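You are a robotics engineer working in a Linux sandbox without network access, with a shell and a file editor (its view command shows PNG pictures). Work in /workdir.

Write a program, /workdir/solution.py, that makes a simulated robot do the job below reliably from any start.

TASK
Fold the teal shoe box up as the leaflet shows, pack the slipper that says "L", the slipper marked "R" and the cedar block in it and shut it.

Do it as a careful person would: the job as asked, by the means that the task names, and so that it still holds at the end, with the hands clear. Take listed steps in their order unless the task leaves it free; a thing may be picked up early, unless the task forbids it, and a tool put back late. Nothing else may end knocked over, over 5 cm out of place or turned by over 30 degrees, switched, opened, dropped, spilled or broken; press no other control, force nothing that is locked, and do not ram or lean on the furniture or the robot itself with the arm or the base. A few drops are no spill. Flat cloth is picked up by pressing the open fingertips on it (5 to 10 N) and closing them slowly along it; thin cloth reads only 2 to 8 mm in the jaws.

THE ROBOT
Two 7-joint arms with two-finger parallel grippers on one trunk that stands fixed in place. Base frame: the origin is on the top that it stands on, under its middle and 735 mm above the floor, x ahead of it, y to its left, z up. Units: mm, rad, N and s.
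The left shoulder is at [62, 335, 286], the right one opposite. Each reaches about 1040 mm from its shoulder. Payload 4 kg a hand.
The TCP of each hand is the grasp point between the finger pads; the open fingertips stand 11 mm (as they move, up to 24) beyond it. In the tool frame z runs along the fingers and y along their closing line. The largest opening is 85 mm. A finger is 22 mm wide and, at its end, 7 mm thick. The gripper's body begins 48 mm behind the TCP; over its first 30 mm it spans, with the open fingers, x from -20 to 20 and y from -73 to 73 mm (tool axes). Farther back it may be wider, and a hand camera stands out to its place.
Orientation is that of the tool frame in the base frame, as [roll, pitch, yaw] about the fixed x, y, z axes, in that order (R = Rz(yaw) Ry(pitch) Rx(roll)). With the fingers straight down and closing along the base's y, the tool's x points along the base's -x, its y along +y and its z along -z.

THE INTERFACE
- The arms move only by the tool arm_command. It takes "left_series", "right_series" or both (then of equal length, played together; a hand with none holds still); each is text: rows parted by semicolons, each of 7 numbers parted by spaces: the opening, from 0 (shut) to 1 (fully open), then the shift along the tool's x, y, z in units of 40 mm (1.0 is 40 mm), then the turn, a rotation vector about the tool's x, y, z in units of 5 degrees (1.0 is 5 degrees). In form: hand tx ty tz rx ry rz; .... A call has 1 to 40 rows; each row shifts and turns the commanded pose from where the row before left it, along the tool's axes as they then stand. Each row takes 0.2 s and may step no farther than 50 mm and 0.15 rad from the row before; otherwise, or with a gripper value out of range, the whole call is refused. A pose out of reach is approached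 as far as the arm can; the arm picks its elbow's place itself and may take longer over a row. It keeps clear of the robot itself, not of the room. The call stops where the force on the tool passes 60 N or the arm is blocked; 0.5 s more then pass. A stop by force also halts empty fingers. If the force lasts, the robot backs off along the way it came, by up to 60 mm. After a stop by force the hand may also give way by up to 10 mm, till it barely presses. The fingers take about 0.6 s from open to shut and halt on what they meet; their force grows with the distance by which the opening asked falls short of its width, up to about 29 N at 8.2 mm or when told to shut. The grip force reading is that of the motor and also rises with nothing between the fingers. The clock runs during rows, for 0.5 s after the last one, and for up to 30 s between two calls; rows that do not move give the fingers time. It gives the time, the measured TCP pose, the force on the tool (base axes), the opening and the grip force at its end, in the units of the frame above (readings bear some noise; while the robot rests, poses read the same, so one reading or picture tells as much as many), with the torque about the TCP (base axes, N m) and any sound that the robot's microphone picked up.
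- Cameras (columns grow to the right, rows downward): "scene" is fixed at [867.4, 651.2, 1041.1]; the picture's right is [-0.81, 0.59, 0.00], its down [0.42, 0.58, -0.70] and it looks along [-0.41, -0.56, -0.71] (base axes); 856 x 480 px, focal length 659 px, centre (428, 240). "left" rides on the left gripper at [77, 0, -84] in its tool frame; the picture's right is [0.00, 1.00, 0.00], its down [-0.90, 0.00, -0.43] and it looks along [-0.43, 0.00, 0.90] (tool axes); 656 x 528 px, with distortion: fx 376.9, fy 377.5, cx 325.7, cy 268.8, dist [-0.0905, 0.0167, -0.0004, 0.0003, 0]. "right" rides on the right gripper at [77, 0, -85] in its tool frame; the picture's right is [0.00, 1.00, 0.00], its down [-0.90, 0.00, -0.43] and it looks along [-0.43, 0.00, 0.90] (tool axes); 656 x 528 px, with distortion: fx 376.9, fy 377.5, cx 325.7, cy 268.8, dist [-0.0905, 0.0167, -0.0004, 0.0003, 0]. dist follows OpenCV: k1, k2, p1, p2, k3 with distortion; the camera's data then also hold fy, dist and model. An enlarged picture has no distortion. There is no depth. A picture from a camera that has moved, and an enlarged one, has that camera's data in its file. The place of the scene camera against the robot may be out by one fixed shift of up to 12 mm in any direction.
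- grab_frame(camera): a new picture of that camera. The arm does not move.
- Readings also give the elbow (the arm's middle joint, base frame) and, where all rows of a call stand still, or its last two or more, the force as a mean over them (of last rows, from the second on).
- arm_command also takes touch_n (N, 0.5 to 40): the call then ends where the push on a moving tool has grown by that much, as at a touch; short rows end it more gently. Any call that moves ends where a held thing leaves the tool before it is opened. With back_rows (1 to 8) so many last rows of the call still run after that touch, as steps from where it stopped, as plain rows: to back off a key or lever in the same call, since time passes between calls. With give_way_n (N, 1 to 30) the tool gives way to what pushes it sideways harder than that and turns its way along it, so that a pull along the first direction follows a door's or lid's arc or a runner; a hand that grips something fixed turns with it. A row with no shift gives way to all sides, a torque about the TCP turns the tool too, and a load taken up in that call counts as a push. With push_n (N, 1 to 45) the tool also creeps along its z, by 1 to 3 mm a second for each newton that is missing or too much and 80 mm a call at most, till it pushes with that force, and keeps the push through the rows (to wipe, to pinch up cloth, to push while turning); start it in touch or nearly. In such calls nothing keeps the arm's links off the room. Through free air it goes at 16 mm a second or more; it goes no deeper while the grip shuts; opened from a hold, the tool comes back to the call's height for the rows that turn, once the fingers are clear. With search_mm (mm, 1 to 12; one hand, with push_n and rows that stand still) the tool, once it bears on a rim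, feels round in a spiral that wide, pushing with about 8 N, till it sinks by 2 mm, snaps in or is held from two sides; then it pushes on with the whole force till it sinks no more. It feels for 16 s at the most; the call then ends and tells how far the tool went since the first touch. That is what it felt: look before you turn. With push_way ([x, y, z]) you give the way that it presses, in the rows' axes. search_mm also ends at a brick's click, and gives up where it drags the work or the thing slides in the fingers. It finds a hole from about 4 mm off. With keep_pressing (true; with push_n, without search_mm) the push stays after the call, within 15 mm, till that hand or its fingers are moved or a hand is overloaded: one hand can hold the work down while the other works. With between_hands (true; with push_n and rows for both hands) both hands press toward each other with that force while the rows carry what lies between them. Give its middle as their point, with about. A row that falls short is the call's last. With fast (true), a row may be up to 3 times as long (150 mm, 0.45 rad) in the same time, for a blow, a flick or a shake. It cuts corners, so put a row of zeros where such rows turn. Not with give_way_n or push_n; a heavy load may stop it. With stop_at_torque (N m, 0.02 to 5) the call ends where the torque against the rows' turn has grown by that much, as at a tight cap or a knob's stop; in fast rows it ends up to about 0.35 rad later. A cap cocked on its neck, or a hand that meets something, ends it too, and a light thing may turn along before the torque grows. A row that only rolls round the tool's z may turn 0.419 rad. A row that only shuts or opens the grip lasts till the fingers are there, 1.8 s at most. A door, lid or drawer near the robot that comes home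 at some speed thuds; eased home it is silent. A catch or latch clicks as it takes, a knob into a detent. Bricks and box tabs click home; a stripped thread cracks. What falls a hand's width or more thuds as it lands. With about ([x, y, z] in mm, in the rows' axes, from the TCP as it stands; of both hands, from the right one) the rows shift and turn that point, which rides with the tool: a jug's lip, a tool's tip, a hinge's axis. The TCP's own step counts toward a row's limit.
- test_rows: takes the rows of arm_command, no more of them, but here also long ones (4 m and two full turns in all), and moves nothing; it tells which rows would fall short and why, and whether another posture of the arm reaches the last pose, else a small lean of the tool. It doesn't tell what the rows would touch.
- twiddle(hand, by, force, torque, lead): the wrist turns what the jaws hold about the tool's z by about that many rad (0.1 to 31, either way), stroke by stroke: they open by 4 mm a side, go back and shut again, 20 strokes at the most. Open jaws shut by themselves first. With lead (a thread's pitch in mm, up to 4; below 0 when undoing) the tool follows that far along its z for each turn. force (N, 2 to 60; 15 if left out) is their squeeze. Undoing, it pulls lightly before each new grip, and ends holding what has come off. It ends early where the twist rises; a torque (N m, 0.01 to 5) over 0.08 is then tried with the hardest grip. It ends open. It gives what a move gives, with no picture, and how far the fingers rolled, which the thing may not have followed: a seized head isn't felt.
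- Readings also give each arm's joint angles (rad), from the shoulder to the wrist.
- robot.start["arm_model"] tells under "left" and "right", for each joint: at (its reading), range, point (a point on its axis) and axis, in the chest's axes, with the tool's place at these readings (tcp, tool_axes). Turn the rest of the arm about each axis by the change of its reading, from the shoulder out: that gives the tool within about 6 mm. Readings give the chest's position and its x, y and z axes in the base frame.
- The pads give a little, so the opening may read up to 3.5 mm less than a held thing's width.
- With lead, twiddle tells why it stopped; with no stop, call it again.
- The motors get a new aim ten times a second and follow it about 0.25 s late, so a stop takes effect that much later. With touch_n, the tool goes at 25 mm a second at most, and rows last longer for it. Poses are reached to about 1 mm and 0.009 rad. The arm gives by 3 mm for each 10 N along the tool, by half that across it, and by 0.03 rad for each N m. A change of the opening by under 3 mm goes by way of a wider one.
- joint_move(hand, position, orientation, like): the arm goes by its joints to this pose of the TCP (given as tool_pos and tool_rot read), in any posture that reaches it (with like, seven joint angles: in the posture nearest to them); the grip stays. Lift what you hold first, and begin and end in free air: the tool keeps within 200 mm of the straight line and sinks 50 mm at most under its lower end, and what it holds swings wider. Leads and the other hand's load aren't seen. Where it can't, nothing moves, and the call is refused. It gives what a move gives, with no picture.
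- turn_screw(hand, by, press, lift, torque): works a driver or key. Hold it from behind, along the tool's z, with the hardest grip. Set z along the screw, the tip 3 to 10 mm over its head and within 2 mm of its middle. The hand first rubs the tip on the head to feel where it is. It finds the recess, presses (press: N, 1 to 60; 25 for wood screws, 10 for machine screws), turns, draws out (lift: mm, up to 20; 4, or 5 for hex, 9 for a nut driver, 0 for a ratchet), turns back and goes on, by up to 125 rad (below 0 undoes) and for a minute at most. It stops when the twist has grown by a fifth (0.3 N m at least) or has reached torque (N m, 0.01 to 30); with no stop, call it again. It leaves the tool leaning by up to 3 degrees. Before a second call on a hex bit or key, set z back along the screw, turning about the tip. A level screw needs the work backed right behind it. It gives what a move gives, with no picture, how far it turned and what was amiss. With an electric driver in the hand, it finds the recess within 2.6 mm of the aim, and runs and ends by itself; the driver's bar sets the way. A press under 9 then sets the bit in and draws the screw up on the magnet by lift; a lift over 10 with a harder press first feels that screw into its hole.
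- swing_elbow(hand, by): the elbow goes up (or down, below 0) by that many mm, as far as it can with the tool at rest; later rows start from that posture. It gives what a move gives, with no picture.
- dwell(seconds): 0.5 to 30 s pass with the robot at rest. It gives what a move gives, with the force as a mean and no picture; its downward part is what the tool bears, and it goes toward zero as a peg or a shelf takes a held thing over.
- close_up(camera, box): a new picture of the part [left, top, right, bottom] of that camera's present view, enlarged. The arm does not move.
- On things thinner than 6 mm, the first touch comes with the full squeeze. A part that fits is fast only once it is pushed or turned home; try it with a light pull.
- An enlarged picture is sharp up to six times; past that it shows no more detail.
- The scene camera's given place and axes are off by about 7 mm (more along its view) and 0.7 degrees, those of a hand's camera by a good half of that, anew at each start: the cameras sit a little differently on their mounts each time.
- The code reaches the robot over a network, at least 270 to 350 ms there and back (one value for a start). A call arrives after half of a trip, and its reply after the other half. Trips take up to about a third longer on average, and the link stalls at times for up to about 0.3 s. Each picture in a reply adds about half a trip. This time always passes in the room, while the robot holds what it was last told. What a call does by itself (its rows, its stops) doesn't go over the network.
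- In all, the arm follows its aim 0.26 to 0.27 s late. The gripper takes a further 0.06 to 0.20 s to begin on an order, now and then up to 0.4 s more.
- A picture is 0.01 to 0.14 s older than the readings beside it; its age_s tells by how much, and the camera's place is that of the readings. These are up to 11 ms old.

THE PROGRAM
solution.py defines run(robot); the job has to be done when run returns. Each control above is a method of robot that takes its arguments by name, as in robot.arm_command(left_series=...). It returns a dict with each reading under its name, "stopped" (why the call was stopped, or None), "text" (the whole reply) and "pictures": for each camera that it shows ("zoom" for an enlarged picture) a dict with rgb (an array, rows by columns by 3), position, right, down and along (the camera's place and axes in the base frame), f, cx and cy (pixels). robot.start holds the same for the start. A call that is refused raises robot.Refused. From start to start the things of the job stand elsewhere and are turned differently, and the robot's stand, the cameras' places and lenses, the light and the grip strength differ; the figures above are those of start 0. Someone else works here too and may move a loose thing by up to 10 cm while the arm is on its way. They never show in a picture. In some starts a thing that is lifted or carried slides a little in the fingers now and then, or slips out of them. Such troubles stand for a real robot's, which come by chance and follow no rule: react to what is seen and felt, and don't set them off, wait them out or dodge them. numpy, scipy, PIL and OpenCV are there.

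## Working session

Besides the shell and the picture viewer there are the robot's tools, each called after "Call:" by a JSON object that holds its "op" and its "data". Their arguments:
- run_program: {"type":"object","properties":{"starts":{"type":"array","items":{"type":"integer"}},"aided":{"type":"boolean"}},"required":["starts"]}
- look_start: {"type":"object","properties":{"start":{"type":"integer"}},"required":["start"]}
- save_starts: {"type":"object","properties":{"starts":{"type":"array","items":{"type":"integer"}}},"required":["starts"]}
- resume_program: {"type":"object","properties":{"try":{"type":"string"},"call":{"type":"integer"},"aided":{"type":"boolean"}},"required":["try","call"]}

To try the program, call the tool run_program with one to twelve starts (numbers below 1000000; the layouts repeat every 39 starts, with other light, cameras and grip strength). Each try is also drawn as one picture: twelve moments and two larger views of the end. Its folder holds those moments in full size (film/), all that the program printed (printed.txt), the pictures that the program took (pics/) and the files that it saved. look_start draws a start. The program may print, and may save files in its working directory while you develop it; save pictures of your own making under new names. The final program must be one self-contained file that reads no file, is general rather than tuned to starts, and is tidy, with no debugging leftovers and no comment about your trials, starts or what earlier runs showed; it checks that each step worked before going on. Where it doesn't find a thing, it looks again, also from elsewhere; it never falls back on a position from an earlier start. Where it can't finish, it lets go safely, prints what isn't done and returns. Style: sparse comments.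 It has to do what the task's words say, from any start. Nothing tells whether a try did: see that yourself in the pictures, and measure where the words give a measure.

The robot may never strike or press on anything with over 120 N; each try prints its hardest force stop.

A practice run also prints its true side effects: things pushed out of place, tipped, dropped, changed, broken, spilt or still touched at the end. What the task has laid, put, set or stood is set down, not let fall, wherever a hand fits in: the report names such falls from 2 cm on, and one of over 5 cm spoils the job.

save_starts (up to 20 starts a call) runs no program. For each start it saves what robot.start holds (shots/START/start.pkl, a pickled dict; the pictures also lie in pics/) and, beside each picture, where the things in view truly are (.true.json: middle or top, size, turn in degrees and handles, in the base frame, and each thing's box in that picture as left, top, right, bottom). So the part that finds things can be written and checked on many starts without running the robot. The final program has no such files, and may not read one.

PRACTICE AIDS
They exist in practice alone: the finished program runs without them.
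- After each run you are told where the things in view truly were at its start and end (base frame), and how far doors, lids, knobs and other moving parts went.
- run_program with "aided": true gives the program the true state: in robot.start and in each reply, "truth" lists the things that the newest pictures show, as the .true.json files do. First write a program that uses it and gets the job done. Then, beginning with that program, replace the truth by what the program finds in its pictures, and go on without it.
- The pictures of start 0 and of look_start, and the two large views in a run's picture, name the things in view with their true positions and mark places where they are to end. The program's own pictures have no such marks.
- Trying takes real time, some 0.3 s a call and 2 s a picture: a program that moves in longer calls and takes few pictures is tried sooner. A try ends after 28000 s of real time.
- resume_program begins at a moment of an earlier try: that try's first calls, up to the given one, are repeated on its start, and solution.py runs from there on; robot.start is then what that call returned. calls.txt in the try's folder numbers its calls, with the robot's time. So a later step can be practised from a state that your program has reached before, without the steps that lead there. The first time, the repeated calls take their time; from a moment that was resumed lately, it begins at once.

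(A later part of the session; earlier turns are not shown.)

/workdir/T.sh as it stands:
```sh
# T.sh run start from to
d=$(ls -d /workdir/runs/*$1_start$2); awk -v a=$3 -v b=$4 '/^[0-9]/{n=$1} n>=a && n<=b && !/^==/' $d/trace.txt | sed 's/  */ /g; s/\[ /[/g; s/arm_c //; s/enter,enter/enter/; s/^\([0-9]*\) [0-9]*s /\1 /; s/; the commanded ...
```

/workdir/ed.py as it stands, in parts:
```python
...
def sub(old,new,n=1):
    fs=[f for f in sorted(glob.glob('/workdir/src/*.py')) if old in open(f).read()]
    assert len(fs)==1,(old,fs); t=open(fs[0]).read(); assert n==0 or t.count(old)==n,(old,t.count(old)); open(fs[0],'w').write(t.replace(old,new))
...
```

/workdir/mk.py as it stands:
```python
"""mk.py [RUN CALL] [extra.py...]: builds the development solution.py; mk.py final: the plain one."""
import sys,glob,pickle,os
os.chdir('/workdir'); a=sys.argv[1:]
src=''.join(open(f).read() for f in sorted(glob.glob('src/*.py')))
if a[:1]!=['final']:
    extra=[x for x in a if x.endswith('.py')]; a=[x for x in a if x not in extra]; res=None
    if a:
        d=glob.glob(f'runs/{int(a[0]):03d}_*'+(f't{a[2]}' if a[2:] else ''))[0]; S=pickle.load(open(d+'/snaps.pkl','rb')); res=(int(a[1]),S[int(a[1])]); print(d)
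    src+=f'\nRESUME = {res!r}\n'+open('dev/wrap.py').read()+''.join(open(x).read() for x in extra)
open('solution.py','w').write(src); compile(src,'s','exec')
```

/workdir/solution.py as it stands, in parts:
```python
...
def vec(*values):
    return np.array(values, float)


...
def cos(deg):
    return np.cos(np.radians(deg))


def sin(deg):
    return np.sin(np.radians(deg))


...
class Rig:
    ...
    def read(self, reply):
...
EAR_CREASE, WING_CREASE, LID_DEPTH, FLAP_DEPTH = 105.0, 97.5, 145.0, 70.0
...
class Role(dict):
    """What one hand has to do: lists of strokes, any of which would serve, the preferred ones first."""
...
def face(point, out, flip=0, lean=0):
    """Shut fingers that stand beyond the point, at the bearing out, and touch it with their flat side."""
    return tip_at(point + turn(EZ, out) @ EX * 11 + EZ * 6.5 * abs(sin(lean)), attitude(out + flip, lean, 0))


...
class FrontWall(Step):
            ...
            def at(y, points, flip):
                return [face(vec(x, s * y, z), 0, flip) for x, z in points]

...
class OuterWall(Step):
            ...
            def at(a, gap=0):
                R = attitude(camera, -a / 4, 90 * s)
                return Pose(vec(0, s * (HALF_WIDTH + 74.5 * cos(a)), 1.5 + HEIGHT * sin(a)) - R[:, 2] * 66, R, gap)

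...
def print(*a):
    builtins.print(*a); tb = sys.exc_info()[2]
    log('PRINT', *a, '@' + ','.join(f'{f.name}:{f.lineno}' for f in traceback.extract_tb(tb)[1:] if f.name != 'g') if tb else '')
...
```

```bash
cd /workdir && cp -r src old/src7 && cat src/a_core.py src/b_arm.py src/c_blank.py
```

```text
"""Folds the shoe box, packs the two slippers and the cedar block, and shuts the lid."""
import itertools
import re
from collections import namedtuple
from contextlib import suppress
from functools import cached_property

import cv2
import numpy as np
from scipy.ndimage import map_coordinates
from scipy.optimize import least_squares
from scipy.spatial.distance import cdist
from scipy.spatial.transform import Rotation

EX, EY, EZ = np.eye(3)
HANDS = ('left', 'right')
SIDES = (1, -1)
STROKE = 85.0

Pose = namedtuple('Pose', 'p R gap')


class Failed(Exception):
    pass


# ---------------------------------------------------------------- geometry

def vec(*values):
    return np.array(values, float)


def unit(v):
    return np.asarray(v, float) / np.linalg.norm(v)


def cos(deg):
    return np.cos(np.radians(deg))


def sin(deg):
    return np.sin(np.radians(deg))


def bearing(v):
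    return float(np.degrees(np.arctan2(v[1], v[0])))


def wrap(deg):
    return (deg + 180) % 360 - 180


def turn(axis, deg):
    x, y, z = axis
    cross = np.array([[0, -z, y], [z, 0, -x], [-y, x, 0]])
    return np.eye(3) + sin(deg) * cross + (1 - cos(deg)) * (cross @ cross)


def rotvec(R):
    return Rotation.from_matrix(R).as_rotvec()


def other(hand):
    return HANDS[hand == 'left']


def hand_at(side):
    return HANDS[side < 0]


def tip_length(gap):
    return np.interp(gap, np.linspace(0, STROKE, 5), [24.5, 24.3, 22.3, 18, 11])


def attitude(camera, lean=0, toward=0):
    """Fingers down with the camera at that bearing, then the wrist leant toward another bearing."""
    return turn(turn(EZ, toward) @ EY, lean) @ turn(EZ, camera) @ np.diag([1.0, -1, -1])


def tip_at(point, R, gap=0, offset=(0, 0, 0)):
    """The pose that puts the fingertips' middle, or a point offset from it, on this point."""
    return Pose(point - R @ (offset + EZ * tip_length(gap)), R, gap)


def tip_of(pose):
    return pose.p + pose.R[:, 2] * tip_length(pose.gap)


def moved(pose, by=(0, 0, 0), gap=None):
    return Pose(pose.p + by, pose.R, pose.gap if gap is None else gap)


def raised(pose, height):
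    return moved(pose, EZ * (height - tip_of(pose)[2]))


def above(pose, height):
    return raised(pose, max(height, tip_of(pose)[2]))


def drawn_back(pose, by, gap=None):
    return moved(pose, -by * pose.R[:, 2], gap)


def swung(pose, pivot, deg):
    R = turn(EY, deg)
    return Pose(pivot + R @ (pose.p - pivot), R @ pose.R, pose.gap)


def steps_between(a, b, step, swing):
    angle = np.arccos(np.clip(((a.R * b.R).sum() - 1) / 2, -1, 1))
    far = max(np.linalg.norm(b.p - a.p) / step, angle / swing)
    return max(1, int(np.ceil(far - 1e-6)))


def blend(a, b, n):
    spin = rotvec(a.R.T @ b.R)
    return [Pose(a.p + (b.p - a.p) * t, a.R @ Rotation.from_rotvec(spin * t).as_matrix(), b.gap)
            for t in np.arange(1, n + 1) / n]


def densify(path, step, swing):
    return path[:1] + [pose for a, b in zip(path, path[1:]) for pose in blend(a, b, steps_between(a, b, step, swing))]


def sketch(path):
    """The path in a few evenly spread poses."""
    kept = path[:1]
    for pose in densify(path, 30, 0.12):
        if steps_between(kept[-1], pose, 45, 0.2) > 1:
            kept.append(pose)
    return kept + path[-1:]


class Place:
    """Where a thing stands; maps its own frame to the base frame."""

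    def __init__(self, x, y, angle, z=0, slope=0):
        self.c, self.angle, self.R = vec(x, y, z), float(angle), turn(EZ, angle) @ turn(EY, slope)

    def __call__(self, what):
        if isinstance(what, Place):
            place = Place(0, 0, self.angle + what.angle)
            place.c, place.R = self(what.c), self.R @ what.R
            return place
        if isinstance(what, Pose):
            return Pose(self(what.p), self.R @ what.R, what.gap)
        if isinstance(what, list):
            return [self(item) for item in what]
        return what @ self.R.T + self.c

    def local(self, what):
        if isinstance(what, Pose):
            return Pose(self.local(what.p), self.R.T @ what.R, what.gap)
        return (what - self.c) @ self.R

    def apart(self, place):
        return np.linalg.norm(place.c - self.c) + 2 * abs(wrap(place.angle - self.angle))

    def toward(self, place, share):
        x, y, _ = self.c + share * (place.c - self.c)
        return Place(x, y, self.angle + share * wrap(place.angle - self.angle))


WORLD, TABLE = Place(0, 0, 0), Place(300, 0, 0)


# ---------------------------------------------------------------- arms

# Balls (x, y, z, radius) in the tool frame that cover the hand, its camera and the wrist.
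HAND_BALLS = np.array([
    [0, 0, -112, 46], [70, 0, -100, 30], [0, 38, -66, 25], [0, -38, -66, 25],
    [0, 0, -170, 45], [0, 0, -240, 45], [0, 0, -309, 55],
    [0, 20, -40, 20], [0, -20, -40, 20], [0, 0, -12, 15], [0, 0, 12, 13]], float)
LINK_RADII = vec(55, 62, 72, 58, 48, 48, 48)
RADII = np.r_[LINK_RADII, HAND_BALLS[:, 3]]
ELBOW, BULKY = 2, len(RADII) - 4
WRIST = 309.5
ROWS = 40
POST = np.array([[0, 0, z, 55 if z < 120 else 25] for z in range(30, 900, 30)], float)
COLUMNS = np.array([[60, 330 * s, z, 50] for s in SIDES for z in range(20, 300, 45)], float)
FIXTURES = np.vstack([POST, COLUMNS])
FEET, FOOT_RADIUS = FIXTURES[FIXTURES[:, 2] < 40, :2], 50


class Arm:
    """Kinematics of one arm, worked out for many postures at once."""

    def __init__(self, start, hand):
        model, chest = start['arm_model'][hand], np.array(start['chest position'])
        self.at, self.range = np.array(model['at']), np.array(model['range'])
        self.points = np.array(model['point']) + chest
        self.axes = np.array([unit(a) for a in model['axis']])
        self.cross = np.array([np.cross(np.eye(3), a) for a in self.axes])
        self.tcp = np.array(model['tcp']) + chest
        self.tool = Rotation.from_matrix(np.array(model['tool_axes']).T).as_matrix()
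        self.shoulder = vec(*self.points[0, :2], self.points[1, 2])

    def forward(self, q):
        d = (q - self.at)[:, :, None, None]
        joints = np.eye(3) + np.sin(d) * self.cross + (1 - np.cos(d)) * (self.cross @ self.cross)
        R, shift = np.eye(3), np.zeros(3)
        points, axes = np.empty((2, len(q), 7, 3))
        for i in range(7):
            points[:, i], axes[:, i] = R @ self.points[i] + shift, R @ self.axes[i]
            R = R @ joints[:, i]
            shift = points[:, i] - R @ self.points[i]
        return R @ self.tcp + shift, R @ self.tool, points, axes

    def inverse(self, q, p, R, rounds):
        for _ in range(rounds):
            tcp, tool, points, axes = self.forward(q)
            twist = 0.5 * np.cross(tool, R, axis=1).sum(2)
            error = np.hstack([(p - tcp) / 300, twist])
            J = np.concatenate([np.cross(axes, tcp[:, None] - points) / 300, axes], 2)
            step = (J @ np.linalg.solve(J.transpose(0, 2, 1) @ J + 1e-4 * np.eye(6), error[..., None]))[..., 0]
            q = q + step / np.maximum(1, np.abs(step).max(1, keepdims=True) / 0.4)
        return q, np.abs(error).max(1)

    def balls(self, q):
        tcp, tool, points, _ = self.forward(q)
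        shoulder, elbow, wrist = points[:, [1]], points[:, [3]], points[:, [5]]
        upper = shoulder + (elbow - shoulder) * vec(0.55, 0.78, 1)[:, None]
        lower = elbow + (wrist - elbow) * vec(0.2, 0.4, 0.6, 0.8)[:, None]
        centres = np.concatenate([upper, lower, tcp[:, None] + HAND_BALLS[:, :3] @ tool.transpose(0, 2, 1)], 1)
        return np.dstack([centres, np.tile(RADII, (len(q), 1))])

    def in_reach(self, path):
        far = [np.linalg.norm(pose.p - WRIST * pose.R[:, 2] - self.shoulder) for pose in path]
        return min(far) > 250 and max(far) < 730

    def follow(self, q, paths):
        """For each start posture and path: its slack to the joint limits (rad), its balls and its last posture."""
        slack, balls = np.full(len(q), 9.0), []
        for i in range(max(map(len, paths))):
            poses = [path[min(i, len(path) - 1)] for path in paths]
            q, error = self.inverse(q, np.array([a.p for a in poses]), np.array([a.R for a in poses]), 4)
            balls.append(self.balls(q))
            room = np.minimum(q - self.range[:, 0], self.range[:, 1] - q)
            room[:, 3] = np.minimum(2 * room[:, 3], 0.6 * (q[:, 3] - 0.2))
            elbow = (balls[-1][:, ELBOW, 2] - 250) / 400
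            slack = np.minimum.reduce([slack, room.min(1), elbow, np.where(error > 0.01, -1, 9)])
        return slack, np.stack(balls, 1), q

    def postures(self, paths):
        """The best elbow-up posture to begin each path in, with its slack and its balls."""
        seeds = []
        for path, swivel in itertools.product(paths, (0, -0.6, 0.6)):
            reach = path[0].p - WRIST * path[0].R[:, 2] - self.shoulder
            seeds.append([np.radians(bearing(reach)) * self.axes[0, 2] + 0.8 * swivel, 0.5, swivel, 1.7, 0, 0.9, 0])
        q, tries = np.array(seeds), [path for path in paths for _ in range(3)]
        p, R = np.array([path[0].p for path in tries]), np.array([path[0].R for path in tries])
        off = self.forward(q)[1].transpose(0, 2, 1) @ R
        q[:, 6] = np.arctan2(off[:, 1, 0] - off[:, 0, 1], off[:, 0, 0] + off[:, 1, 1]) * (self.axes[6] @ self.tool[:, 2])
        q = (self.inverse(q, p, R, 12)[0] + np.pi) % (2 * np.pi) - np.pi
        slack, balls, _ = self.follow(q, tries)
        merit = np.minimum(slack, 0.4) + balls[:, 0, ELBOW, 2] / 2000
        best = merit.reshape(-1, 3).argmax(1) + 3 * np.arange(len(paths))
        return q[best], slack[best], balls[best]


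def clearance(balls, others):
    """Least gap between two sets of balls."""
    a, b = balls.reshape(-1, 4), others.reshape(-1, 4)
    return (cdist(a[:, :3], b[:, :3]) - a[:, 3:] - b[:, 3]).min()


class Rig:
    """Moves the arms through absolute poses and keeps the latest readings."""

    def __init__(self, robot):
        self.robot = robot
        self.arm = {hand: Arm(robot.start, hand) for hand in HANDS}
        self.pose, self.force, self.joints, self.clicks = {}, {}, {}, 0
        self.read(robot.start)
        self.aim = {hand: moved(pose, gap=min(pose.gap, STROKE)) for hand, pose in self.pose.items()}
        self.unsure = set()

    def read(self, reply):
        for hand in HANDS:
            R = Rotation.from_euler('xyz', reply[hand + '_tool_rot']).as_matrix()
            self.pose[hand] = Pose(vec(*reply[hand + '_tool_pos']), R, reply[hand + '_width'])
            self.force[hand] = vec(*reply[hand + '_contact_force'])
            self.joints[hand] = vec(*reply[hand + '_joint angles'])
        self.clicks += sum(sounds.count('click') for sounds in re.findall('heard:.*', reply.get('text', '')))
        return reply

    def balls(self, hand):
        return self.arm[hand].balls(self.joints[hand][None])[0]

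    def tip(self, hand):
        return tip_of(self.pose[hand])

    def play(self, paths, step=40, swing=0.13, carrying=False, **options):
        """Runs each hand through its poses, in step with the other; returns why it stopped short, or None."""
        rows = {hand: [self.aim[hand]] for hand in paths}
        for i in range(max(map(len, paths.values()))):
            goal = {hand: path[min(i, len(path) - 1)] for hand, path in paths.items()}
            n = max(steps_between(rows[hand][-1], goal[hand], step, swing) for hand in paths)
            for hand in paths:
                rows[hand] += blend(rows[hand][-1], goal[hand], n)
        count = max(map(len, rows.values())) - 1
        series = {hand + '_series': '; '.join(map(self.row, poses, poses[1:ROWS + 1])) for hand, poses in rows.items()}
        reply = self.read(self.robot.arm_command(**series, **options))
        stopped = '; '.join(re.findall('.*out of reach.*', reply['text'])) or reply['stopped']
        at_row = re.search(r'row (\d+)', stopped or '')
        done = min(int(at_row.group(1)) if at_row else ROWS, count)
        for hand in paths:
            self.aim[hand] = self.aim_after(hand, rows[hand][done], stopped, options)
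        if stopped and (carrying or 'left the tool' not in stopped):
            return stopped
        if done == count and not stopped:
            return None
        return self.play({hand: poses[done + (not stopped):] for hand, poses in rows.items()}, step, swing, carrying, **options)

    @staticmethod
    def row(a, b):
        values = [np.clip(b.gap / STROKE, 0, 1), *(a.R.T @ (b.p - a.p) / 40), *(np.degrees(rotvec(a.R.T @ b.R)) / 5)]
        return ' '.join(f'{v:.5f}' for v in values)

    def aim_after(self, hand, asked, stopped, options):
        """The pose that the next rows count from; in free air it is drawn toward the measured one."""
        pose = self.pose[hand]
        if stopped or 'push_n' in options:
            self.unsure.add(hand)
        if stopped:
            return moved(pose, gap=asked.gap)
        if 'push_n' in options:
            way = asked.R @ options['push_way']
            give = 0.15 * (1 + options['push_way'][2] ** 2) * max(0, -self.force[hand] @ way)
            return moved(asked, way * ((pose.p - asked.p) @ way + give))
        free = np.linalg.norm(self.force[hand]) < 2.5 and np.linalg.norm(pose.p - asked.p) < 15
        return moved(asked, 0.35 * free * (pose.p - asked.p))

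    def move(self, hand, *path, **options):
        return self.play({hand: list(path)}, **options)

    def grip(self, gap, *hands):
        """Sets the openings and returns the narrowest that came of it."""
        self.play({hand: [moved(self.aim[hand], gap=gap)] * 2 for hand in hands})
        return min(self.pose[hand].gap for hand in hands)

    def push(self, hand, way, newtons, path=None, keep=False):
        way = [float(v) for v in self.aim[hand].R.T @ way]
        return self.move(hand, *(path or [self.aim[hand]] * 5), push_n=newtons, push_way=way, keep_pressing=keep)

    def raise_elbow(self, hand, height):
        sag = float(height - self.balls(hand)[ELBOW, 2])
        if sag > 25:
            with suppress(self.robot.Refused):
                self.read(self.robot.swing_elbow(hand=hand, by=sag))

    def jump(self, hand, pose, posture):
        """Goes to the pose by the joints; returns whether it got there."""
        try:
            reply = self.robot.joint_move(hand=hand, position=pose.p.tolist(), like=posture.tolist(),
                                          orientation=Rotation.from_matrix(pose.R).as_euler('xyz').tolist())
        except self.robot.Refused:
            return False
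        stopped = self.read(reply)['stopped']
        self.unsure.discard(hand)
        self.aim[hand] = self.aim_after(hand, moved(pose, gap=self.aim[hand].gap), stopped, {})
        return not stopped


# ---------------------------------------------------------------- the blank

# The box's frame: x toward the front wall, z up. Each panel has its parent, a point on its crease,
# the way it lies from that crease when flat, and its outline. Folding the box up turns each by +90 degrees.
HALF_DEPTH, HALF_WIDTH, HEIGHT, CARD = 74.0, 108.0, 73.0, 3.0
EAR_CREASE, WING_CREASE, LID_DEPTH, FLAP_DEPTH = 105.0, 97.5, 145.0, 70.0
Panel = namedtuple('Panel', 'parent pivot axis outline')


def mirrored(half):
    return half + [(x, -y) for x, y in half[::-1]]


def at_height(outline, z):
    return np.array([(x, y, z) for x, y in outline], float)


def cut_blank():
    panels = {
        'base': (None, (0, 0), (1, 0), mirrored([(74, 108), (-74, 108)])),
        'front': ('base', (74, 0), (1, 0), mirrored([(136, 2), (139, 8), (147, 11), (147, 106), (74, 106)])),
        'back': ('base', (-74, 0), (-1, 0), mirrored([(-74, 106), (-147, 106)])),
        'lid': ('back', (-147, 0), (-1, 0), mirrored([(-147, 99), (-292, 99)])),
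        'flap': ('lid', (-292, 0), (-1, 0), mirrored([(-292, 93), (-342, 93), (-356, 87), (-362, 73)]))}
    ear = [(144, 105), (141, 150), (127, 175), (81, 175), (77, 171), (77, 105)]
    for s in SIDES:
        for name, parent, crease, outline in (
                ('front ear', 'front', 105, ear),
                ('back ear', 'back', 105, [(-x, y) for x, y in ear[::-1]]),
                ('outer', 'base', 108, [(75, 108), (75, 181), (-75, 181), (-75, 108)]),
                ('top', ('outer', s), 181, [(71, 181), (71, 188), (-71, 188), (-71, 181)]),
                ('inner', ('top', s), 188, [(70.5, 188), (68, 260), (53, 260), (52, 263), (26, 263), (25, 260), (-25, 260),
                                            (-26, 263), (-52, 263), (-53, 260), (-68, 260), (-70.5, 188)]),
                ('wing', 'lid', 97.5, [(-149, 97.5), (-155, 118), (-165, 130), (-178, 141), (-212, 161), (-263, 161),
                                       (-285, 100), (-285, 97.5)])):
            panels[name, s] = (parent, (0, s * crease), (0, s), [(x, s * y) for x, y in outline][::s])
    return {name: Panel(parent, vec(*pivot, CARD / 2), np.cross(vec(*way, 0), EZ), at_height(outline, CARD / 2))
            for name, (parent, pivot, way, outline) in panels.items()}


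PANELS = cut_blank()


def fold(angles):
    """Each panel's rotation and shift in the box's frame at these crease angles."""
    frames = {'base': (np.eye(3), np.zeros(3))}
    for name, panel in PANELS.items():
        if panel.parent:
            R, shift = frames[panel.parent]
            own = R @ turn(panel.axis, angles.get(name, 0))
            frames[name] = own, shift + (R - own) @ panel.pivot
    return frames


def outlines(angles):
    return [PANELS[name].outline @ R.T + shift for name, (R, shift) in fold(angles).items()]


def edge_weights(faces, spacing):
    """The matrix that turns the faces' corners into points along their edges, and the face of each point."""
    rows, owners, first = [], [], 0
    corners = np.eye(sum(map(len, faces)))
    for k, face in enumerate(faces):
        for i, j in enumerate(np.roll(range(len(face)), -1)):
            n = int(np.linalg.norm(face[j] - face[i]) / spacing) + 1
            t = (np.arange(n)[:, None] + 0.5) / n
            rows.append((1 - t) * corners[first + i] + t * corners[first + j])
            owners += [k] * n
        first += len(face)
    return np.vstack(rows), np.array(owners)


def scatter(faces):
    """Points on the edges of the faces and within them."""
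    weights, owners = edge_weights(faces, 35)
    edge = weights @ np.vstack(faces)
    middles = np.array([face.mean(0) for face in faces])
    return np.vstack([*faces, edge, (edge + middles[owners])[::3] / 2, middles])


def slipper_faces():
    sole = mirrored([(76, 5), (74, 14), (69, 22), (58, 28), (40, 30), (15, 28), (2, 23), (-10, 19), (-55, 20),
                     (-66, 17), (-73, 10), (-76, 3)])
    arch = [(32, 0.2), (31, 0.55), (20, 0.88), (0, 1), (-20, 0.88), (-31, 0.55), (-32, 0.2)]
    strap = [np.array([(20, y, 33 * z), (51, y, 25 * z), (51, v, 25 * w), (20, v, 33 * w)])
             for (y, z), (v, w) in zip(arch, arch[1:])]
    return [at_height(sole, 5)] + strap


def block_faces():
    low, high = (at_height(mirrored([(30, 15), (-30, 15)]), z) for z in (1, 16))
    return [high] + [np.array([low[i - 1], low[i], high[i], high[i - 1]]) for i in range(4)]


Shape = namedtuple('Shape', 'colour faces')
BLANK, SLIPPER, BLOCK = Shape('teal', outlines({})), Shape('black', slipper_faces()), Shape('cedar', block_faces())
```

```bash
cd /workdir && sed -n 292p src/f_bench.py; for n in 255 339 345 540 661 715; do echo "--- $n"; sed -n "$((n-1)),$((n+1))p" src/g_steps.py; done; grep -n -i -B12 -A25 "met something" runs/076_start167/log.txt | cut -c1-220 | head -120
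```

```text
        """Looks at the box from both sides; of each doubt's sets of crease angles (the expected one first) it takes the likeliest."""
--- 255
                   edge_arc(184, 54, (110, 130, 145, 160, 172), 0), [(140, 30), (165, 55), (200, 60), (200, 150)]]
        return Role({flip: [[face(vec(0, s * y, z), 90 * s, flip) for y, z in stroke] for stroke in strokes] for flip in (0, 180)})

--- 339

            arc = [(108 + 65 * cos(a) + 2 * sin(a), 65 * sin(a) - 4 + a / 18 + ahead / 8, 41) for a in np.linspace(max(20, start), 90, 8)]
            y, z, _ = arc[0]
--- 345
                    + [at(110, 54, 25, 54), at(110, 45, 12, 52), at(110, 36, 0, 50, 12), at(115, 23, -8, 48, 15)],
                    [at(115 - 5 * t, 23 - 6 * t, 8 * t - 8, 48 - 42 * t, 15) for t in np.linspace(0, 1, 13)] + [at(105, 17, 0, 0, 15)]]

--- 540
            role[lean, camera, k] = [[drawn_back(pick, 150, STROKE)], [pick], [lifted], blend(lifted, beside, 2) + across,
                                     [raised(put, 105), moved(put, -8 * EZ)], [drawn_back(put, 60), raised(drawn_back(put, 60), 170)]]
        return role
--- 661
            along = max(rise + bend - 90, -15)
            return Role({(lean, camera): strokes(lean, camera) for lean in (along, max(along, 0)) for camera in (90 * s, -90 * s)})

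--- 715
            return [[raised(at(ajar, flap), 260)], [at(ajar, flap + 3)],
                    [at(*values) for values in np.linspace((ajar + 2, flap), (145, 118), 6)] + [at(152, 118), at(158, 118, 37), end],
                    [moved(end, vec(12, 0, 5), STROKE), moved(end, vec(20, 0, 75), STROKE), moved(top, gap=STROKE)] + [top] * 4
20-#146   look s0.98 (367,-121,5.6) o-=14 t-=73
21-#146 348s BACK AND SIDE WALLS 
22-#181 >> act,seat,cinch heard: click, click
23-#183 >> act,seat stopped in row 5 (left hand): the held thing left the tool; the commanded pose is now the measured one
24-#194 >> act,roll,do stopped in row 20 (right hand): the held thing left the tool; the commanded pose is now the measured one
25-#198 >> act,seat,cinch heard: click, click
26-#200 >> act,seat stopped in row 11 (right hand): the held thing left the tool; the commanded pose is now the measured one
27-#209   look s0.96 (372,-123,5.2) back=84 flap=4 o+=90 t+=90 i+=90 o-=90 t-=90 i-=90
28-#212   look s0.94 (369,-124,5.1) front=85 in 0 0
29-#212 516s SLIPPER L 
30-#227   look s0.96 (369,-123,5.5) in 4153 0
31-#227 550s SLIPPER R 
32:#232 PRINT slipper R: a hand met something on its way down @act:1667,pick:1701,lower:889
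33-#241   look s0.96 (369,-123,5.5) in 4196 0
34-#244 things R(273,297,8.4) k(391,290,-82.6)
35-#244 584s SLIPPER R 1
36-#260   look s0.95 (369,-123,5.4) in 8800 0
37-#269 stray R(399,-119,-87.6) k(391,290,-82.6) in box [30.   1.8  0.1] tilt 1 []
38-#269 642s CEDAR BLOCK 
39-#285   look s0.96 (369,-123,5.4) in 8444 1461
40-#285 683s TUCK FLAP 
41-#302   look s0.97 (369,-125,5.5) flap=34
42-#302 SHIFT to (315,0,0.0)
43-#313   look s0.96 (312,-2,0.2)
44-#313 736s SHUTTING THE LID 
45-#357   look s0.83 (313,-3,0.4) lid=93 flap=88 w+=90 w-=90
46-#357 PRINT The box is folded, packed and shut. 
47-#357 end 842s cpu 18
```

```bash
cd /workdir && head -8 runs/076_start167/log.txt | cut -c1-220; sh T.sh 076 167 227 236 | cut -c1-260; ls runs/076_start167 runs/076_start167/pics | head -80
```

```text
#12 calibrated s0.98 [ 5.4  2.6 -1.7 -0.2  0.1 -0.5] [-0.2  2.5  0.3  0.1 -0.3  0.2]
#14 things L(254,327,3.9) R(261,234,4.4) k(390,289,-82.2)
#14 survey (314,-247,-17.7)
#14 38s FRONT WALL 
#39   look s0.98 (313,-249,-18.3) front=90 fe+=-41 fe-=-41
#43 edge 433
#43 SHIFT to (365,-120,5.0)
#56   look s0.98 (366,-120,5.3)
228 act,pick,enter,park,enter,travel l [76.2 448.6 339.1] g85.2 F[-1.2 0.2 -0.3] 
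229 act,pick,enter,travel r [-42.4 365.7 171.7] g85.1 F[-0.5 0.8 -0.4] 
231 act,pick,lower r [-39. 363.1 65.8] g85.1 F[-0.4 0.3 0.5] 
232 act,pick,lower r [-39.5 366.1 36.1] g85.7 F[-0.1 -1.2 1.5] {'touch_n': 8} ["stopped in row 4 (right hand): touch
233 withdraw,grip l [77.1 448.5 339. ] g85.2 F[-0. 0.8 -0.4] 
234 withdraw l [77.1 448.5 339. ] g85.2 F[0.2 -0.2 0.1] 
235 withdraw,grip r [-40.1 365. 36.5] g85.7 F[3. -1.5 2.3] 
236 withdraw r [-39.4 365.3 170.6] g85.2 F[0.9 -0.6 -0.2] 
 enter [('left', (65, 25), 0.3), ('right', (-65, 25), 0.29)]
runs/076_start167:
calls.txt
film
film.png
log.txt
pics
printed.txt
rec.pkl
snaps.pkl
solution.py
trace.txt
v014_things.jpg
v039_look.jpg
v056_look.jpg
v072_look.jpg
v085_look.jpg
v098_look.jpg
v112_look.jpg
v129_look.jpg
v146_look.jpg
v209_look.jpg
v212_look.jpg
v227_look.jpg
v241_look.jpg
v244_things.jpg
v260_look.jpg
v269_stray.jpg
v285_look.jpg
v302_look.jpg
v313_look.jpg
v357_look.jpg

runs/076_start167/pics:
000_left.json
000_left.png
000_right.json
000_right.png
000_scene.json
000_scene.png
001_left.json
001_left.png
002_right.json
002_right.png
003_scene.json
003_scene.png
007_left.json
007_left.png
010_left.json
010_left.png
013_right.json
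013_right.png
016_right.json
016_right.png
018_left.json
018_left.png
023_right.json
023_right.png
024_left.json
024_left.png
053_left.json
053_left.png
054_right.json
054_right.png
065_right.json
065_right.png
075_left.json
075_left.png
076_right.json
076_right.png
082_left.json
082_left.png
083_right.json
083_right.png
094_left.json
094_left.png
095_right.json
095_right.png
097_left.json
097_left.png
098_right.json
```

```bash
cd /workdir && sed -n 470,650p src/g_steps.py
```

```text
def lid_doubts(lids=range(-75, 30, 6)):
    return [[{'lid': lid, 'flap': flap} for lid in lids for flap in (0, 30, 60)], either('flap', range(-10, 75, 7)),
            *(either(('wing', s), (0, -15, 15, 30, 45, 60)) for s in SIDES)]


# The fingers close across a thing or, where there is no room beside it, along it: on a slipper's slanting strap edges.
Hold = namedtuple('Hold', 'point width way')
STRAP, WAIST = Hold(vec(34, 0, 4), 61, 0), Hold(vec(-20, 0, -2), 38, 0)
HOLDS = {'slipper L': [STRAP, Hold(vec(35, 0, 12), 44, 102), WAIST],
         'slipper R': [STRAP, Hold(vec(35, 0, 12), 44, 78), WAIST],
         'cedar block': [Hold(vec(0, 0, 4), 30, 0), Hold(vec(0, 0, 4), 60, 90)]}


class Pack(Step):
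    """Lays a thing in the box: the slippers head to toe in two rows, the block on the heel of the one at the back."""
    rests, ground, tries = oblong(42, 42, 0), scatter([oblong(-100, 100, 165)]), 7

    def __init__(self, bench, name):
        super().__init__(bench)
        self.name, self.shape = name, THINGS[name]
        self.before, self.laid, self.astray, self.misses = np.inf, None, False, 0
        self.area = 3000 if self.shape is SLIPPER else 700

    def hold(self):
        """A slipper is taken by its strap, unless that hangs down into the box. After each miss another hold is tried."""
        strap = self.bench.things[self.name](Place(34, 0, 0))
        hanging = self.shape is SLIPPER and self.bench.holds(strap) and strap.R[2, 0] < -0.3
        holds = [WAIST, STRAP] if hanging else HOLDS[self.name]
        return holds[self.misses % len(holds)]

    def spots(self):
        """Where in the box the thing may lie, and how far the hand rolls to fit in beside it."""
        if not self.bench.packed:
            return [Place(-31, 0, a, 10) for a in (90, -90)], 18
        first = min(self.bench.packed.values(), key=lambda place: place.c[0])
        toe = np.sign(sin(first.angle))
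        if self.shape is BLOCK:
            return [Place(-24, toe * (-24 if self.hold().way else -42), a, 11) for a in (90, -90)], 12
        x, roll = (25, -14) if first.c[0] < 0 else (-31, 18)
        return [Place(x, 0, -90 * toe, 10)], roll

    def fitted(self, pose):
        """Within the box the hand rolls about its lower fingertip, to fit between the front and back walls."""
        box, local = self.bench.box, self.bench.box.local(pose)
        x, y, z = tip_of(local)
        spare = HALF_DEPTH - abs(local.R[0, 1]) * (pose.gap / 2 + 30) - abs(local.R[0, 0]) * 20
        if max(abs(x) - HALF_DEPTH, abs(y) - HALF_WIDTH, z - 35) > 0:
            return pose
        roll = np.clip(-0.8 * np.sign(x) * max(0, abs(x + 2) - spare), -15, 15)
        rise = abs(sin(roll) * local.R[0, 1]) * pose.gap / 2
        return box(tip_at(vec(x, y, max(z, 5 + rise)), turn(EY, roll) @ local.R, pose.gap))

    def role(self, place):
        source, (spots, roll), (point, width, way), role = self.bench.things[self.name], self.spots(), self.hold(), Role()
        leans, most = ((0, 15, -15), 0) if way else ((0, 15, -15, 28, -28, 40, -40), 28)
        for lean, camera, (k, goal) in itertools.product(leans, (way, way + 180), enumerate(spots)):
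            grasp, steeper = (tip_at(point + 11 * turn(EZ, way) @ vec(-sin(a), 0, abs(sin(a))), attitude(camera, a, way), width)
                              for a in (lean, np.clip(lean, -most, most)))
            tilt = max(roll, 0) * (cos(goal.angle + camera) < 0) if way else roll
            R, level = turn(EY, tilt) @ goal.R, turn(EY, 8) @ goal.R @ grasp.R
            pick = place.local(self.fitted(source(moved(grasp, gap=width + 24 - 8 * self.astray))))
            put = Pose(R @ steeper.p + goal.c, R @ steeper.R, 0)
            out, along = pick.p[:2]
            lift, ahead = (58, 8) if abs(along) > 240 else (100, 35)
            lifted = moved(pick, EZ * lift, 0)
            beside = tip_at(vec(max(out, ahead), np.clip(along, -270, 270) if out > -10 else 270 * np.sign(along), 108), level)
            across = [tip_at(vec(8, y, 108), level) for y in (np.clip(along, -170, 170), put.p[1])]
            role[lean, camera, k] = [[drawn_back(pick, 150, STROKE)], [pick], [lifted], blend(lifted, beside, 2) + across,
                                     [raised(put, 105), moved(put, -8 * EZ)], [drawn_back(put, 60), raised(drawn_back(put, 60), 170)]]
        return role

    def needs(self, place):
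        return [[[self.role(place)]]]

    def act(self):
        bench, rig = self.bench, self.rig
        self.before, self.laid = min(self.before, bench.contents(self.shape.colour)), None
        try:
            choice, self.misses = self.pick(), 0
        except Failed:
            self.misses += self.tried > 0
            raise
        hand, (lift, carry, put, leave) = choice.hand, bench.box(choice.strokes[2:])
        stopped = rig.move(hand, *lift, *carry, step=30, carrying=True)
        if not stopped and (self.tried > 1 or self.over_box(hand)):
            rig.move(hand, *put, step=10, touch_n=3, carrying=True)
        self.astray = rig.pose[hand].gap < 10
        if self.astray:
            raise Failed('it slipped out of the fingers')
        if stopped or rig.tip(hand)[2] > HEIGHT - 12:
            rig.move(hand, above(rig.aim[hand], 108), *([] if stopped else carry[::-1]), *lift, step=30, carrying=True)
            raise Failed(stopped or 'it does not go into the box')
        rig.grip(min(STROKE, rig.pose[hand].gap + 9), hand)
        rig.move(hand, *(moved(pose, gap=rig.aim[hand].gap) for pose in leave))
        self.laid = self.spots()[0][choice.key[2]]

    def over_box(self, hand):
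        view = self.bench.eyes.view(hand, self.bench.box.c)
        beside = view.without(view.masks['black'] | view.masks[self.shape.colour], 9).open > 0
        return (view.draw(self.bench.faces()) != view.masks['teal'])[beside].sum() <= 0.1 * beside.sum()

    def pick(self):
        bench, rig, shape = self.bench, self.rig, self.shape
        choice, = bench.enter(self.needs(bench.box)[0], bench.box)
        hand, known = choice.hand, bench.things[self.name]
        if not self.astray:
            seen = bench.sightings(bench.eyes.view(hand, known.c), shape, known, (150, 150))
            seen += [place(Place(0, 0, 180)) for place in seen if shape is BLOCK]
            if not seen or min(map(known.apart, seen)) > 40:
                raise Failed('it is not where it was')
            known = bench.things[self.name] = min(seen, key=known.apart)
            choice = choice._replace(strokes=self.role(bench.box)[choice.key][:3] + choice.strokes[3:])
        bench.lower([choice], above_all=120 if self.astray else 60)
        plain_to_see = self.tried < 3 and not bench.holds(known)
        if plain_to_see and bench.eyes.view(hand, known.c).support(shape.colour, known(shape.faces)) <= 0:
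            rig.move(hand, *bench.box(choice.strokes[0]))
            raise Failed('it is not between the fingers')
        if not -18 < rig.grip(0, hand) - self.hold().width < 12:
            raise Failed('the fingers missed it')
        return choice

    def review(self):
        bench = self.bench
        bench.inspect()
        within = bench.contents(self.shape.colour) > self.before + self.area
        try:
            if self.tried > 1 or not (self.laid and within):
                self.laid = self.seek()
        except Failed:
            if not within:
                raise
            self.laid = self.laid or self.spots()[0][0]
        if self.laid:
            bench.packed[self.name] = self.laid
            del bench.things[self.name]

    def seek(self):
        """Finds the thing anew; gives its place in the box if it was laid there out of the way of the wings and the flap."""
        bench = self.bench
        self.astray = self.astray or bool(self.laid)
        if not self.astray:
            with suppress(Failed):
                return bench.find_things()
        self.astray = True
        bench.find_stray(self.name)
        place = bench.things[self.name]
        points = bench.box.local(np.vstack(place(self.shape.faces)))
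        x, y, z = points[points[:, 2] > 12].T
        well_laid = self.laid and x.max() < 66 and np.abs(y).max() < 94
        if bench.holds(place) and z.max() < HEIGHT - 5 and (well_laid or self.tried > 3):
            return Place(*bench.box.local(place.c)[:2], place.angle - bench.box.angle)
        return None

    def done(self):
        return self.name in self.bench.packed


class LidStep(Step):
    rests, ground = oblong(50, 50, 0), scatter([oblong(-90, 90, 125)])

    @property
    def rise(self):
        return self.angle('back') + self.angle('lid')


class Flap(LidStep):
    """Bends the tuck flap over and leaves the lid standing upright."""
    name = 'tuck flap'

    def needs(self, place):
        rise, bend = self.rise, self.angle('flap')
        low, high = min(rise, 64), min(100 + max(0, 80 - rise) * (0.25 + 0.5 * self.tried), 120)
        over = 70 + 6 * self.tried if bend < 24 else 10 if bend > 46 else bend

        def bending(s):
            def at(rise, lean, camera, gap=0, far=58):
                R = attitude(camera, lean, 0)
                return Pose(HINGE + LID_DEPTH * lid_axes(rise)[0] + 40 * s * EY - far * R[:, 2], R, gap)
```

```bash
cd /workdir && cat ed.py; sed -n 288,314p src/f_bench.py; sed -n 250,256p src/g_steps.py; sed -n 334,347p src/g_steps.py; sed -n 652,664p src/g_steps.py; sed -n 705,720p src/g_steps.py; cat src/h_main.py
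```

```text
import glob
def sub(old,new,n=1):
    fs=[f for f in sorted(glob.glob('/workdir/src/*.py')) if old in open(f).read()]
    assert len(fs)==1,(old,fs); t=open(fs[0]).read(); assert n==0 or t.count(old)==n,(old,t.count(old)); open(fs[0],'w').write(t.replace(old,new))
def between(a,b,new):
    fs=[f for f in sorted(glob.glob('/workdir/src/*.py')) if a in open(f).read()]
    assert len(fs)==1,(a,fs); t=open(fs[0]).read(); assert t.count(a)==1,(a,t.count(a)); i=t.index(a); j=t.index(b,i+1) if b else len(t); open(fs[0],'w').write(t[:i]+new+t[j:])
            found.append(values)
        return Place(*max(found, key=worth))

    def inspect(self, doubts=()):
        """Looks at the box from both sides; of each doubt's sets of crease angles (the expected one first) it takes the likeliest."""
        tall = self.angles.get('back', 0) > 60
        target, leans = (vec(-40, 0, 110), (25, 15, 5)) if tall else (vec(0, 0, 20), (12, 4))
        for attempt in range(3):
            bearings = ((65, 80, 50, 35, 100) if tall else (105, 90, 120, 45, 20))[attempt:]
            try:
                self.enter([[looks(target, 435, [s * b for b in bearings], leans) for s in SIDES]], self.box, clear=True)
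            except Failed:
                continue
            views = [self.eyes.view(hand, self.box(target)) for hand in HANDS]
            for lost in (False, True):
                place = self.sought(views + [self.eyes.view('scene', self.box.c)]) if lost else self.box
                for options in list(doubts) * 2:
                    worth = [support(views, 'teal', self.faces(option, place)) for option in options]
                    self.angles.update(options[0 if worth[0] > max(worth) - 150 else np.argmax(worth)])
                place, angles, share = self.refined(views, place)
                if share > 0.7 - 0.1 * attempt:
                    self.box, self.views = place, views
                    self.angles.update(angles)
                    return
        raise Failed('the box does not look as it should')


        rising = [(HALF_WIDTH + 76.5 * cos(outer) + 75.5 * cos(outer + bend), 76.5 * sin(outer) + 75.5 * sin(outer + bend) - 9.5)
                  for outer, bend in ((0, 25), (8, 33), (13, 42), (14, 55), (12, 70), (5, 85))]
        strokes = [[(270, 150)], [(270, 5)], [(269, -2), (257, -2)], edge_arc(186, 74, range(0, 43, 7), 1.5),
                   [(257, 36), (265, 15), (265, 2)], [(256, 2)] + rising,
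                   edge_arc(184, 54, (110, 130, 145, 160, 172), 0), [(140, 30), (165, 55), (200, 60), (200, 150)]]
        return Role({flip: [[face(vec(0, s * y, z), 90 * s, flip) for y, z in stroke] for stroke in strokes] for flip in (0, 180)})

    def rolling(s, start=0):
        def strokes(ahead):
            def at(y, z, tilt, gap, lean=ahead):
                return on_side(s, y, z, tilt, gap, lean)

            arc = [(108 + 65 * cos(a) + 2 * sin(a), 65 * sin(a) - 4 + a / 18 + ahead / 8, 41) for a in np.linspace(max(20, start), 90, 8)]
            y, z, _ = arc[0]
            return [[at(y + 56, 140, 30, 85)], [at(y + 52, z + 51, 33, 85), at(y + 22, z - 13, 40, 85)],
                    [at(y + 5, z - 13, 40, 85)] + [at(*values, 85) for values in arc],
                    [at(110, 66, 40, 77), at(110, 64, 38, 70), at(110, 62, 36, 62), at(110, 62, 35, 56)]
                    + [at(110, 54, 25, 54), at(110, 45, 12, 52), at(110, 36, 0, 50, 12), at(115, 23, -8, 48, 15)],
                    [at(115 - 5 * t, 23 - 6 * t, 8 * t - 8, 48 - 42 * t, 15) for t in np.linspace(0, 1, 13)] + [at(105, 17, 0, 0, 15)]]

        return Role({ahead: strokes(ahead) for ahead in (0, 10, 18)}, [hand_at(s)])
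                def arc(a, b):
                    return [at(*values, camera) for values in np.linspace(a, b, 6)]

                grasp = at(rise - 0.12 * (90 - rise - bend + lean), lean, camera, STROKE)
                bent, upright = (low, over + low - 90), (high, high - 55)
                return [[drawn_back(grasp, 70)], [grasp], arc((rise, lean), bent), arc(bent, upright) + arc(upright, (88, 33)),
                        [at(88, 33, camera, 40, 120)]]

            along = max(rise + bend - 90, -15)
            return Role({(lean, camera): strokes(lean, camera) for lean in (along, max(along, 0)) for camera in (90 * s, -90 * s)})

        return [[[bending(s), side_pinches(-s)] for s in SIDES]]

    def tucking(s, ajar, flap):
        def strokes(lean, camera):
            def at(rise, bend, far=40):
                along, inward = lid_axes(rise)
                point = HINGE + 25 * s * EY + along * (LID_DEPTH + far * cos(bend) + 1.5 * sin(bend))
                return tip_at(point + inward * (far * sin(bend) - 1.5 * cos(bend)), R, 60, (0, np.sign(R[0, 1]) * 30, 0))

            R = attitude(camera, lean, 0)
            end, top = at(164, 110, 34), tip_at(vec(42, 0, 160), attitude(camera))
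            return [[raised(at(ajar, flap), 260)], [at(ajar, flap + 3)],
                    [at(*values) for values in np.linspace((ajar + 2, flap), (145, 118), 6)] + [at(152, 118), at(158, 118, 37), end],
                    [moved(end, vec(12, 0, 5), STROKE), moved(end, vec(20, 0, 75), STROKE), moved(top, gap=STROKE)] + [top] * 4
                    + [raised(top, 125)], [raised(top, 95)]]

        return Role({(lean, camera): strokes(lean, camera) for lean in (20, 12) for camera in (90 * s, -90 * s)})

# ---------------------------------------------------------------- the job

def places_for(bench, step):
    """Places with room for the step, well spread, the handiest first."""
    def remoteness(values):
        x, y, angle = values
        return np.linalg.norm(vec(x - (315 if bench.fixed else 345), y / 3, 2 * angle)) + 3 * max(0, x + 50 - bench.edge)

    card, given = bench.card(), []
    grid = sorted(itertools.product(range(285, 406, 10), range(-330, 200, 15), range(-30, 31, 5)), key=remoteness)
    for margin, values in itertools.product((10, 3, -8), grid):
        place = Place(*values)
        if all(place.apart(earlier) > 24 for earlier in given) and step.room(place, card) >= margin:
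            given.append(place)
            yield place


def make_room(bench, steps):
    """Slides the box, if need be, to a place that suits the first of the steps and as many after it as may be."""
    now, card = steps[0].merit(bench.box), bench.card()
    if now >= FAIR:
        return
    best, way = (now + 0.03, 0), None
    for place in itertools.islice(places_for(bench, steps[0]), 60):
        score = (min(steps[0].merit(place), GOOD), 0)
        if score[0] == GOOD:
            score = (GOOD, len(list(itertools.takewhile(lambda step: step.merit(place) >= FAIR + 0.03, steps[1:]))))
        if score > best:
            vias = (place, Place(*place.c[:2], bench.box.angle), Place(*bench.box.c[:2], place.angle))
            ways = [[a.toward(b, t) for a, b in ((bench.box, via), (via, place)) if a is not b for t in (0.25, 0.5, 0.75, 1)]
                    for via in vias]
            ways.sort(key=lambda way: -min(15, *(bench.off_board(stop(card[card[:, 2] < 45])) for stop in way)))
            if bench.planner.cast([[bench.hauling(ways[0])]], bench.box)[0] > 0:
                best, way = score, ways[0]
        if best == (GOOD, len(steps) - 1):
            break
    if way:
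        bench.shift(way)


def carry_out(bench, steps, movable=True):
    """Works the steps off the list, each till it is seen to be done."""
    while steps:
        step = steps[0]
        while not step.done():
            if step.tried == step.tries:
                raise Failed(f'{step.tries} attempts have failed')
            try:
                if movable:
                    make_room(bench, steps)
                step.act()
            except Failed as trouble:
                print(f'{step.name}: {trouble}')
                bench.withdraw()
            step.tried += 1
            step.review()
        steps.remove(step)


def run(robot):
    bench = Bench(robot)
    front = [Turn(bench), FrontWall(bench)]
    tray = [BackEars(bench), *(FrontEar(bench, s) for s in SIDES), InnerWalls(bench),
            *(OuterWall(bench, s) for s in SIDES), Walls(bench)]
    lid = [*(Pack(bench, name) for name in THINGS), Flap(bench), Shut(bench)]
    try:
        bench.survey()
        carry_out(bench, front, movable=False)
        bench.feel_edge()
        carry_out(bench, tray)
        bench.fix({'back': 86, **rolled(*SIDES)})
        bench.inspect()
        carry_out(bench, lid)
        print('The box is folded, packed and shut.')
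    except Exception as trouble:
        left = dict.fromkeys(step.name for step in front + tray + lid)
        print(f'Stopped, as {trouble}. Not done: {", ".join(left)}.')
        with suppress(robot.Refused):
            bench.withdraw()
```

```bash
cd /workdir && python3 - <<'EOF'
exec(open('/workdir/ed.py').read())
sub("EAR_CREASE, WING_CREASE, LID_DEPTH, FLAP_DEPTH = 105.0, 97.5, 145.0, 70.0","EAR_CREASE, WING_CREASE, LID_DEPTH = 105.0, 97.5, 145.0")
sub('''"""Looks at the box from both sides; of each doubt's sets of crease angles (the expected one first) it takes the likeliest."""''',
    '''"""Looks at the box from both sides and takes the likeliest of each doubt's crease angles (the expected come first)."""''')
sub('''        return Role({flip: [[face(vec(0, s * y, z), 90 * s, flip) for y, z in stroke] for stroke in strokes] for flip in (0, 180)})''',
    '''        return Role({flip: [[face(vec(0, s * y, z), 90 * s, flip) for y, z in stroke] for stroke in strokes]
                     for flip in (0, 180)})''')
sub('''            arc = [(108 + 65 * cos(a) + 2 * sin(a), 65 * sin(a) - 4 + a / 18 + ahead / 8, 41) for a in np.linspace(max(20, start), 90, 8)]''',
    '''            arc = [(108 + 65 * cos(a) + 2 * sin(a), 65 * sin(a) - 4 + a / 18 + ahead / 8, 41)
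                   for a in np.linspace(max(20, start), 90, 8)]''')
sub('''                    [at(115 - 5 * t, 23 - 6 * t, 8 * t - 8, 48 - 42 * t, 15) for t in np.linspace(0, 1, 13)] + [at(105, 17, 0, 0, 15)]]''',
    '''                    [at(115 - 5 * t, 23 - 6 * t, 8 * t - 8, 48 - 42 * t, 15) for t in np.linspace(0, 1, 13)]
                    + [at(105, 17, 0, 0, 15)]]''')
sub('''                    [at(*values) for values in np.linspace((ajar + 2, flap), (145, 118), 6)] + [at(152, 118), at(158, 118, 37), end],''',
    '''                    [at(*values) for values in np.linspace((ajar + 2, flap), (145, 118), 6)]
                    + [at(152, 118), at(158, 118, 37), end],''')
EOF
python3 mk.py final && python3 -m pyflakes solution.py; wc solution.py; grep -n "open(\|pickle\|import \|RESUME\|sleep\|truth" solution.py; grep -n "#" solution.py; grep -n "print(" solution.py
python3 - <<'EOF'
import ast,re,collections
s=open('/workdir/solution.py').read()
t=ast.parse(s)
names=set()
for n in ast.walk(t):
    if isinstance(n,(ast.FunctionDef,ast.ClassDef)): names.add(n.name)
    if isinstance(n,ast.Name) and isinstance(n.ctx,ast.Store): names.add(n.id)
    if isinstance(n,ast.Attribute) and isinstance(n.ctx,ast.Store): names.add(n.attr)
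c=collections.Counter(re.findall(r'\w+',s))
print([n for n in names if c[n]==1])
EOF
```

```text
 2007 11304 94438 solution.py
2:import itertools
3:import re
4:from collections import namedtuple
5:from contextlib import suppress
6:from functools import cached_property
8:import cv2
9:import numpy as np
10:from scipy.ndimage import map_coordinates
11:from scipy.optimize import least_squares
12:from scipy.spatial.distance import cdist
13:from scipy.spatial.transform import Rotation
27:# ---------------------------------------------------------------- geometry
168:# ---------------------------------------------------------------- arms
170:# Balls (x, y, z, radius) in the tool frame that cover the hand, its camera and the wrist.
366:# ---------------------------------------------------------------- the blank
368:# The box's frame: x toward the front wall, z up. Each panel has its parent, a point on its crease,
369:# the way it lies from that crease when flat, and its outline. Folding the box up turns each by +90 degrees.
464:# ---------------------------------------------------------------- seeing
646:# ---------------------------------------------------------------- planning
804:# ---------------------------------------------------------------- the bench
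854:    # Moving
949:    # Looking
1118:# ---------------------------------------------------------------- the steps
1597:# The fingers close across a thing or, where there is no room beside it, along it: on a slipper's slanting strap edges.
1929:# ---------------------------------------------------------------- the job
1981:                print(f'{step.name}: {trouble}')
2002:        print('The box is folded, packed and shut.')
2005:        print(f'Stopped, as {trouble}. Not done: {", ".join(left)}.')
['run', '__call__']
python3.13: No module named pyflakes
```

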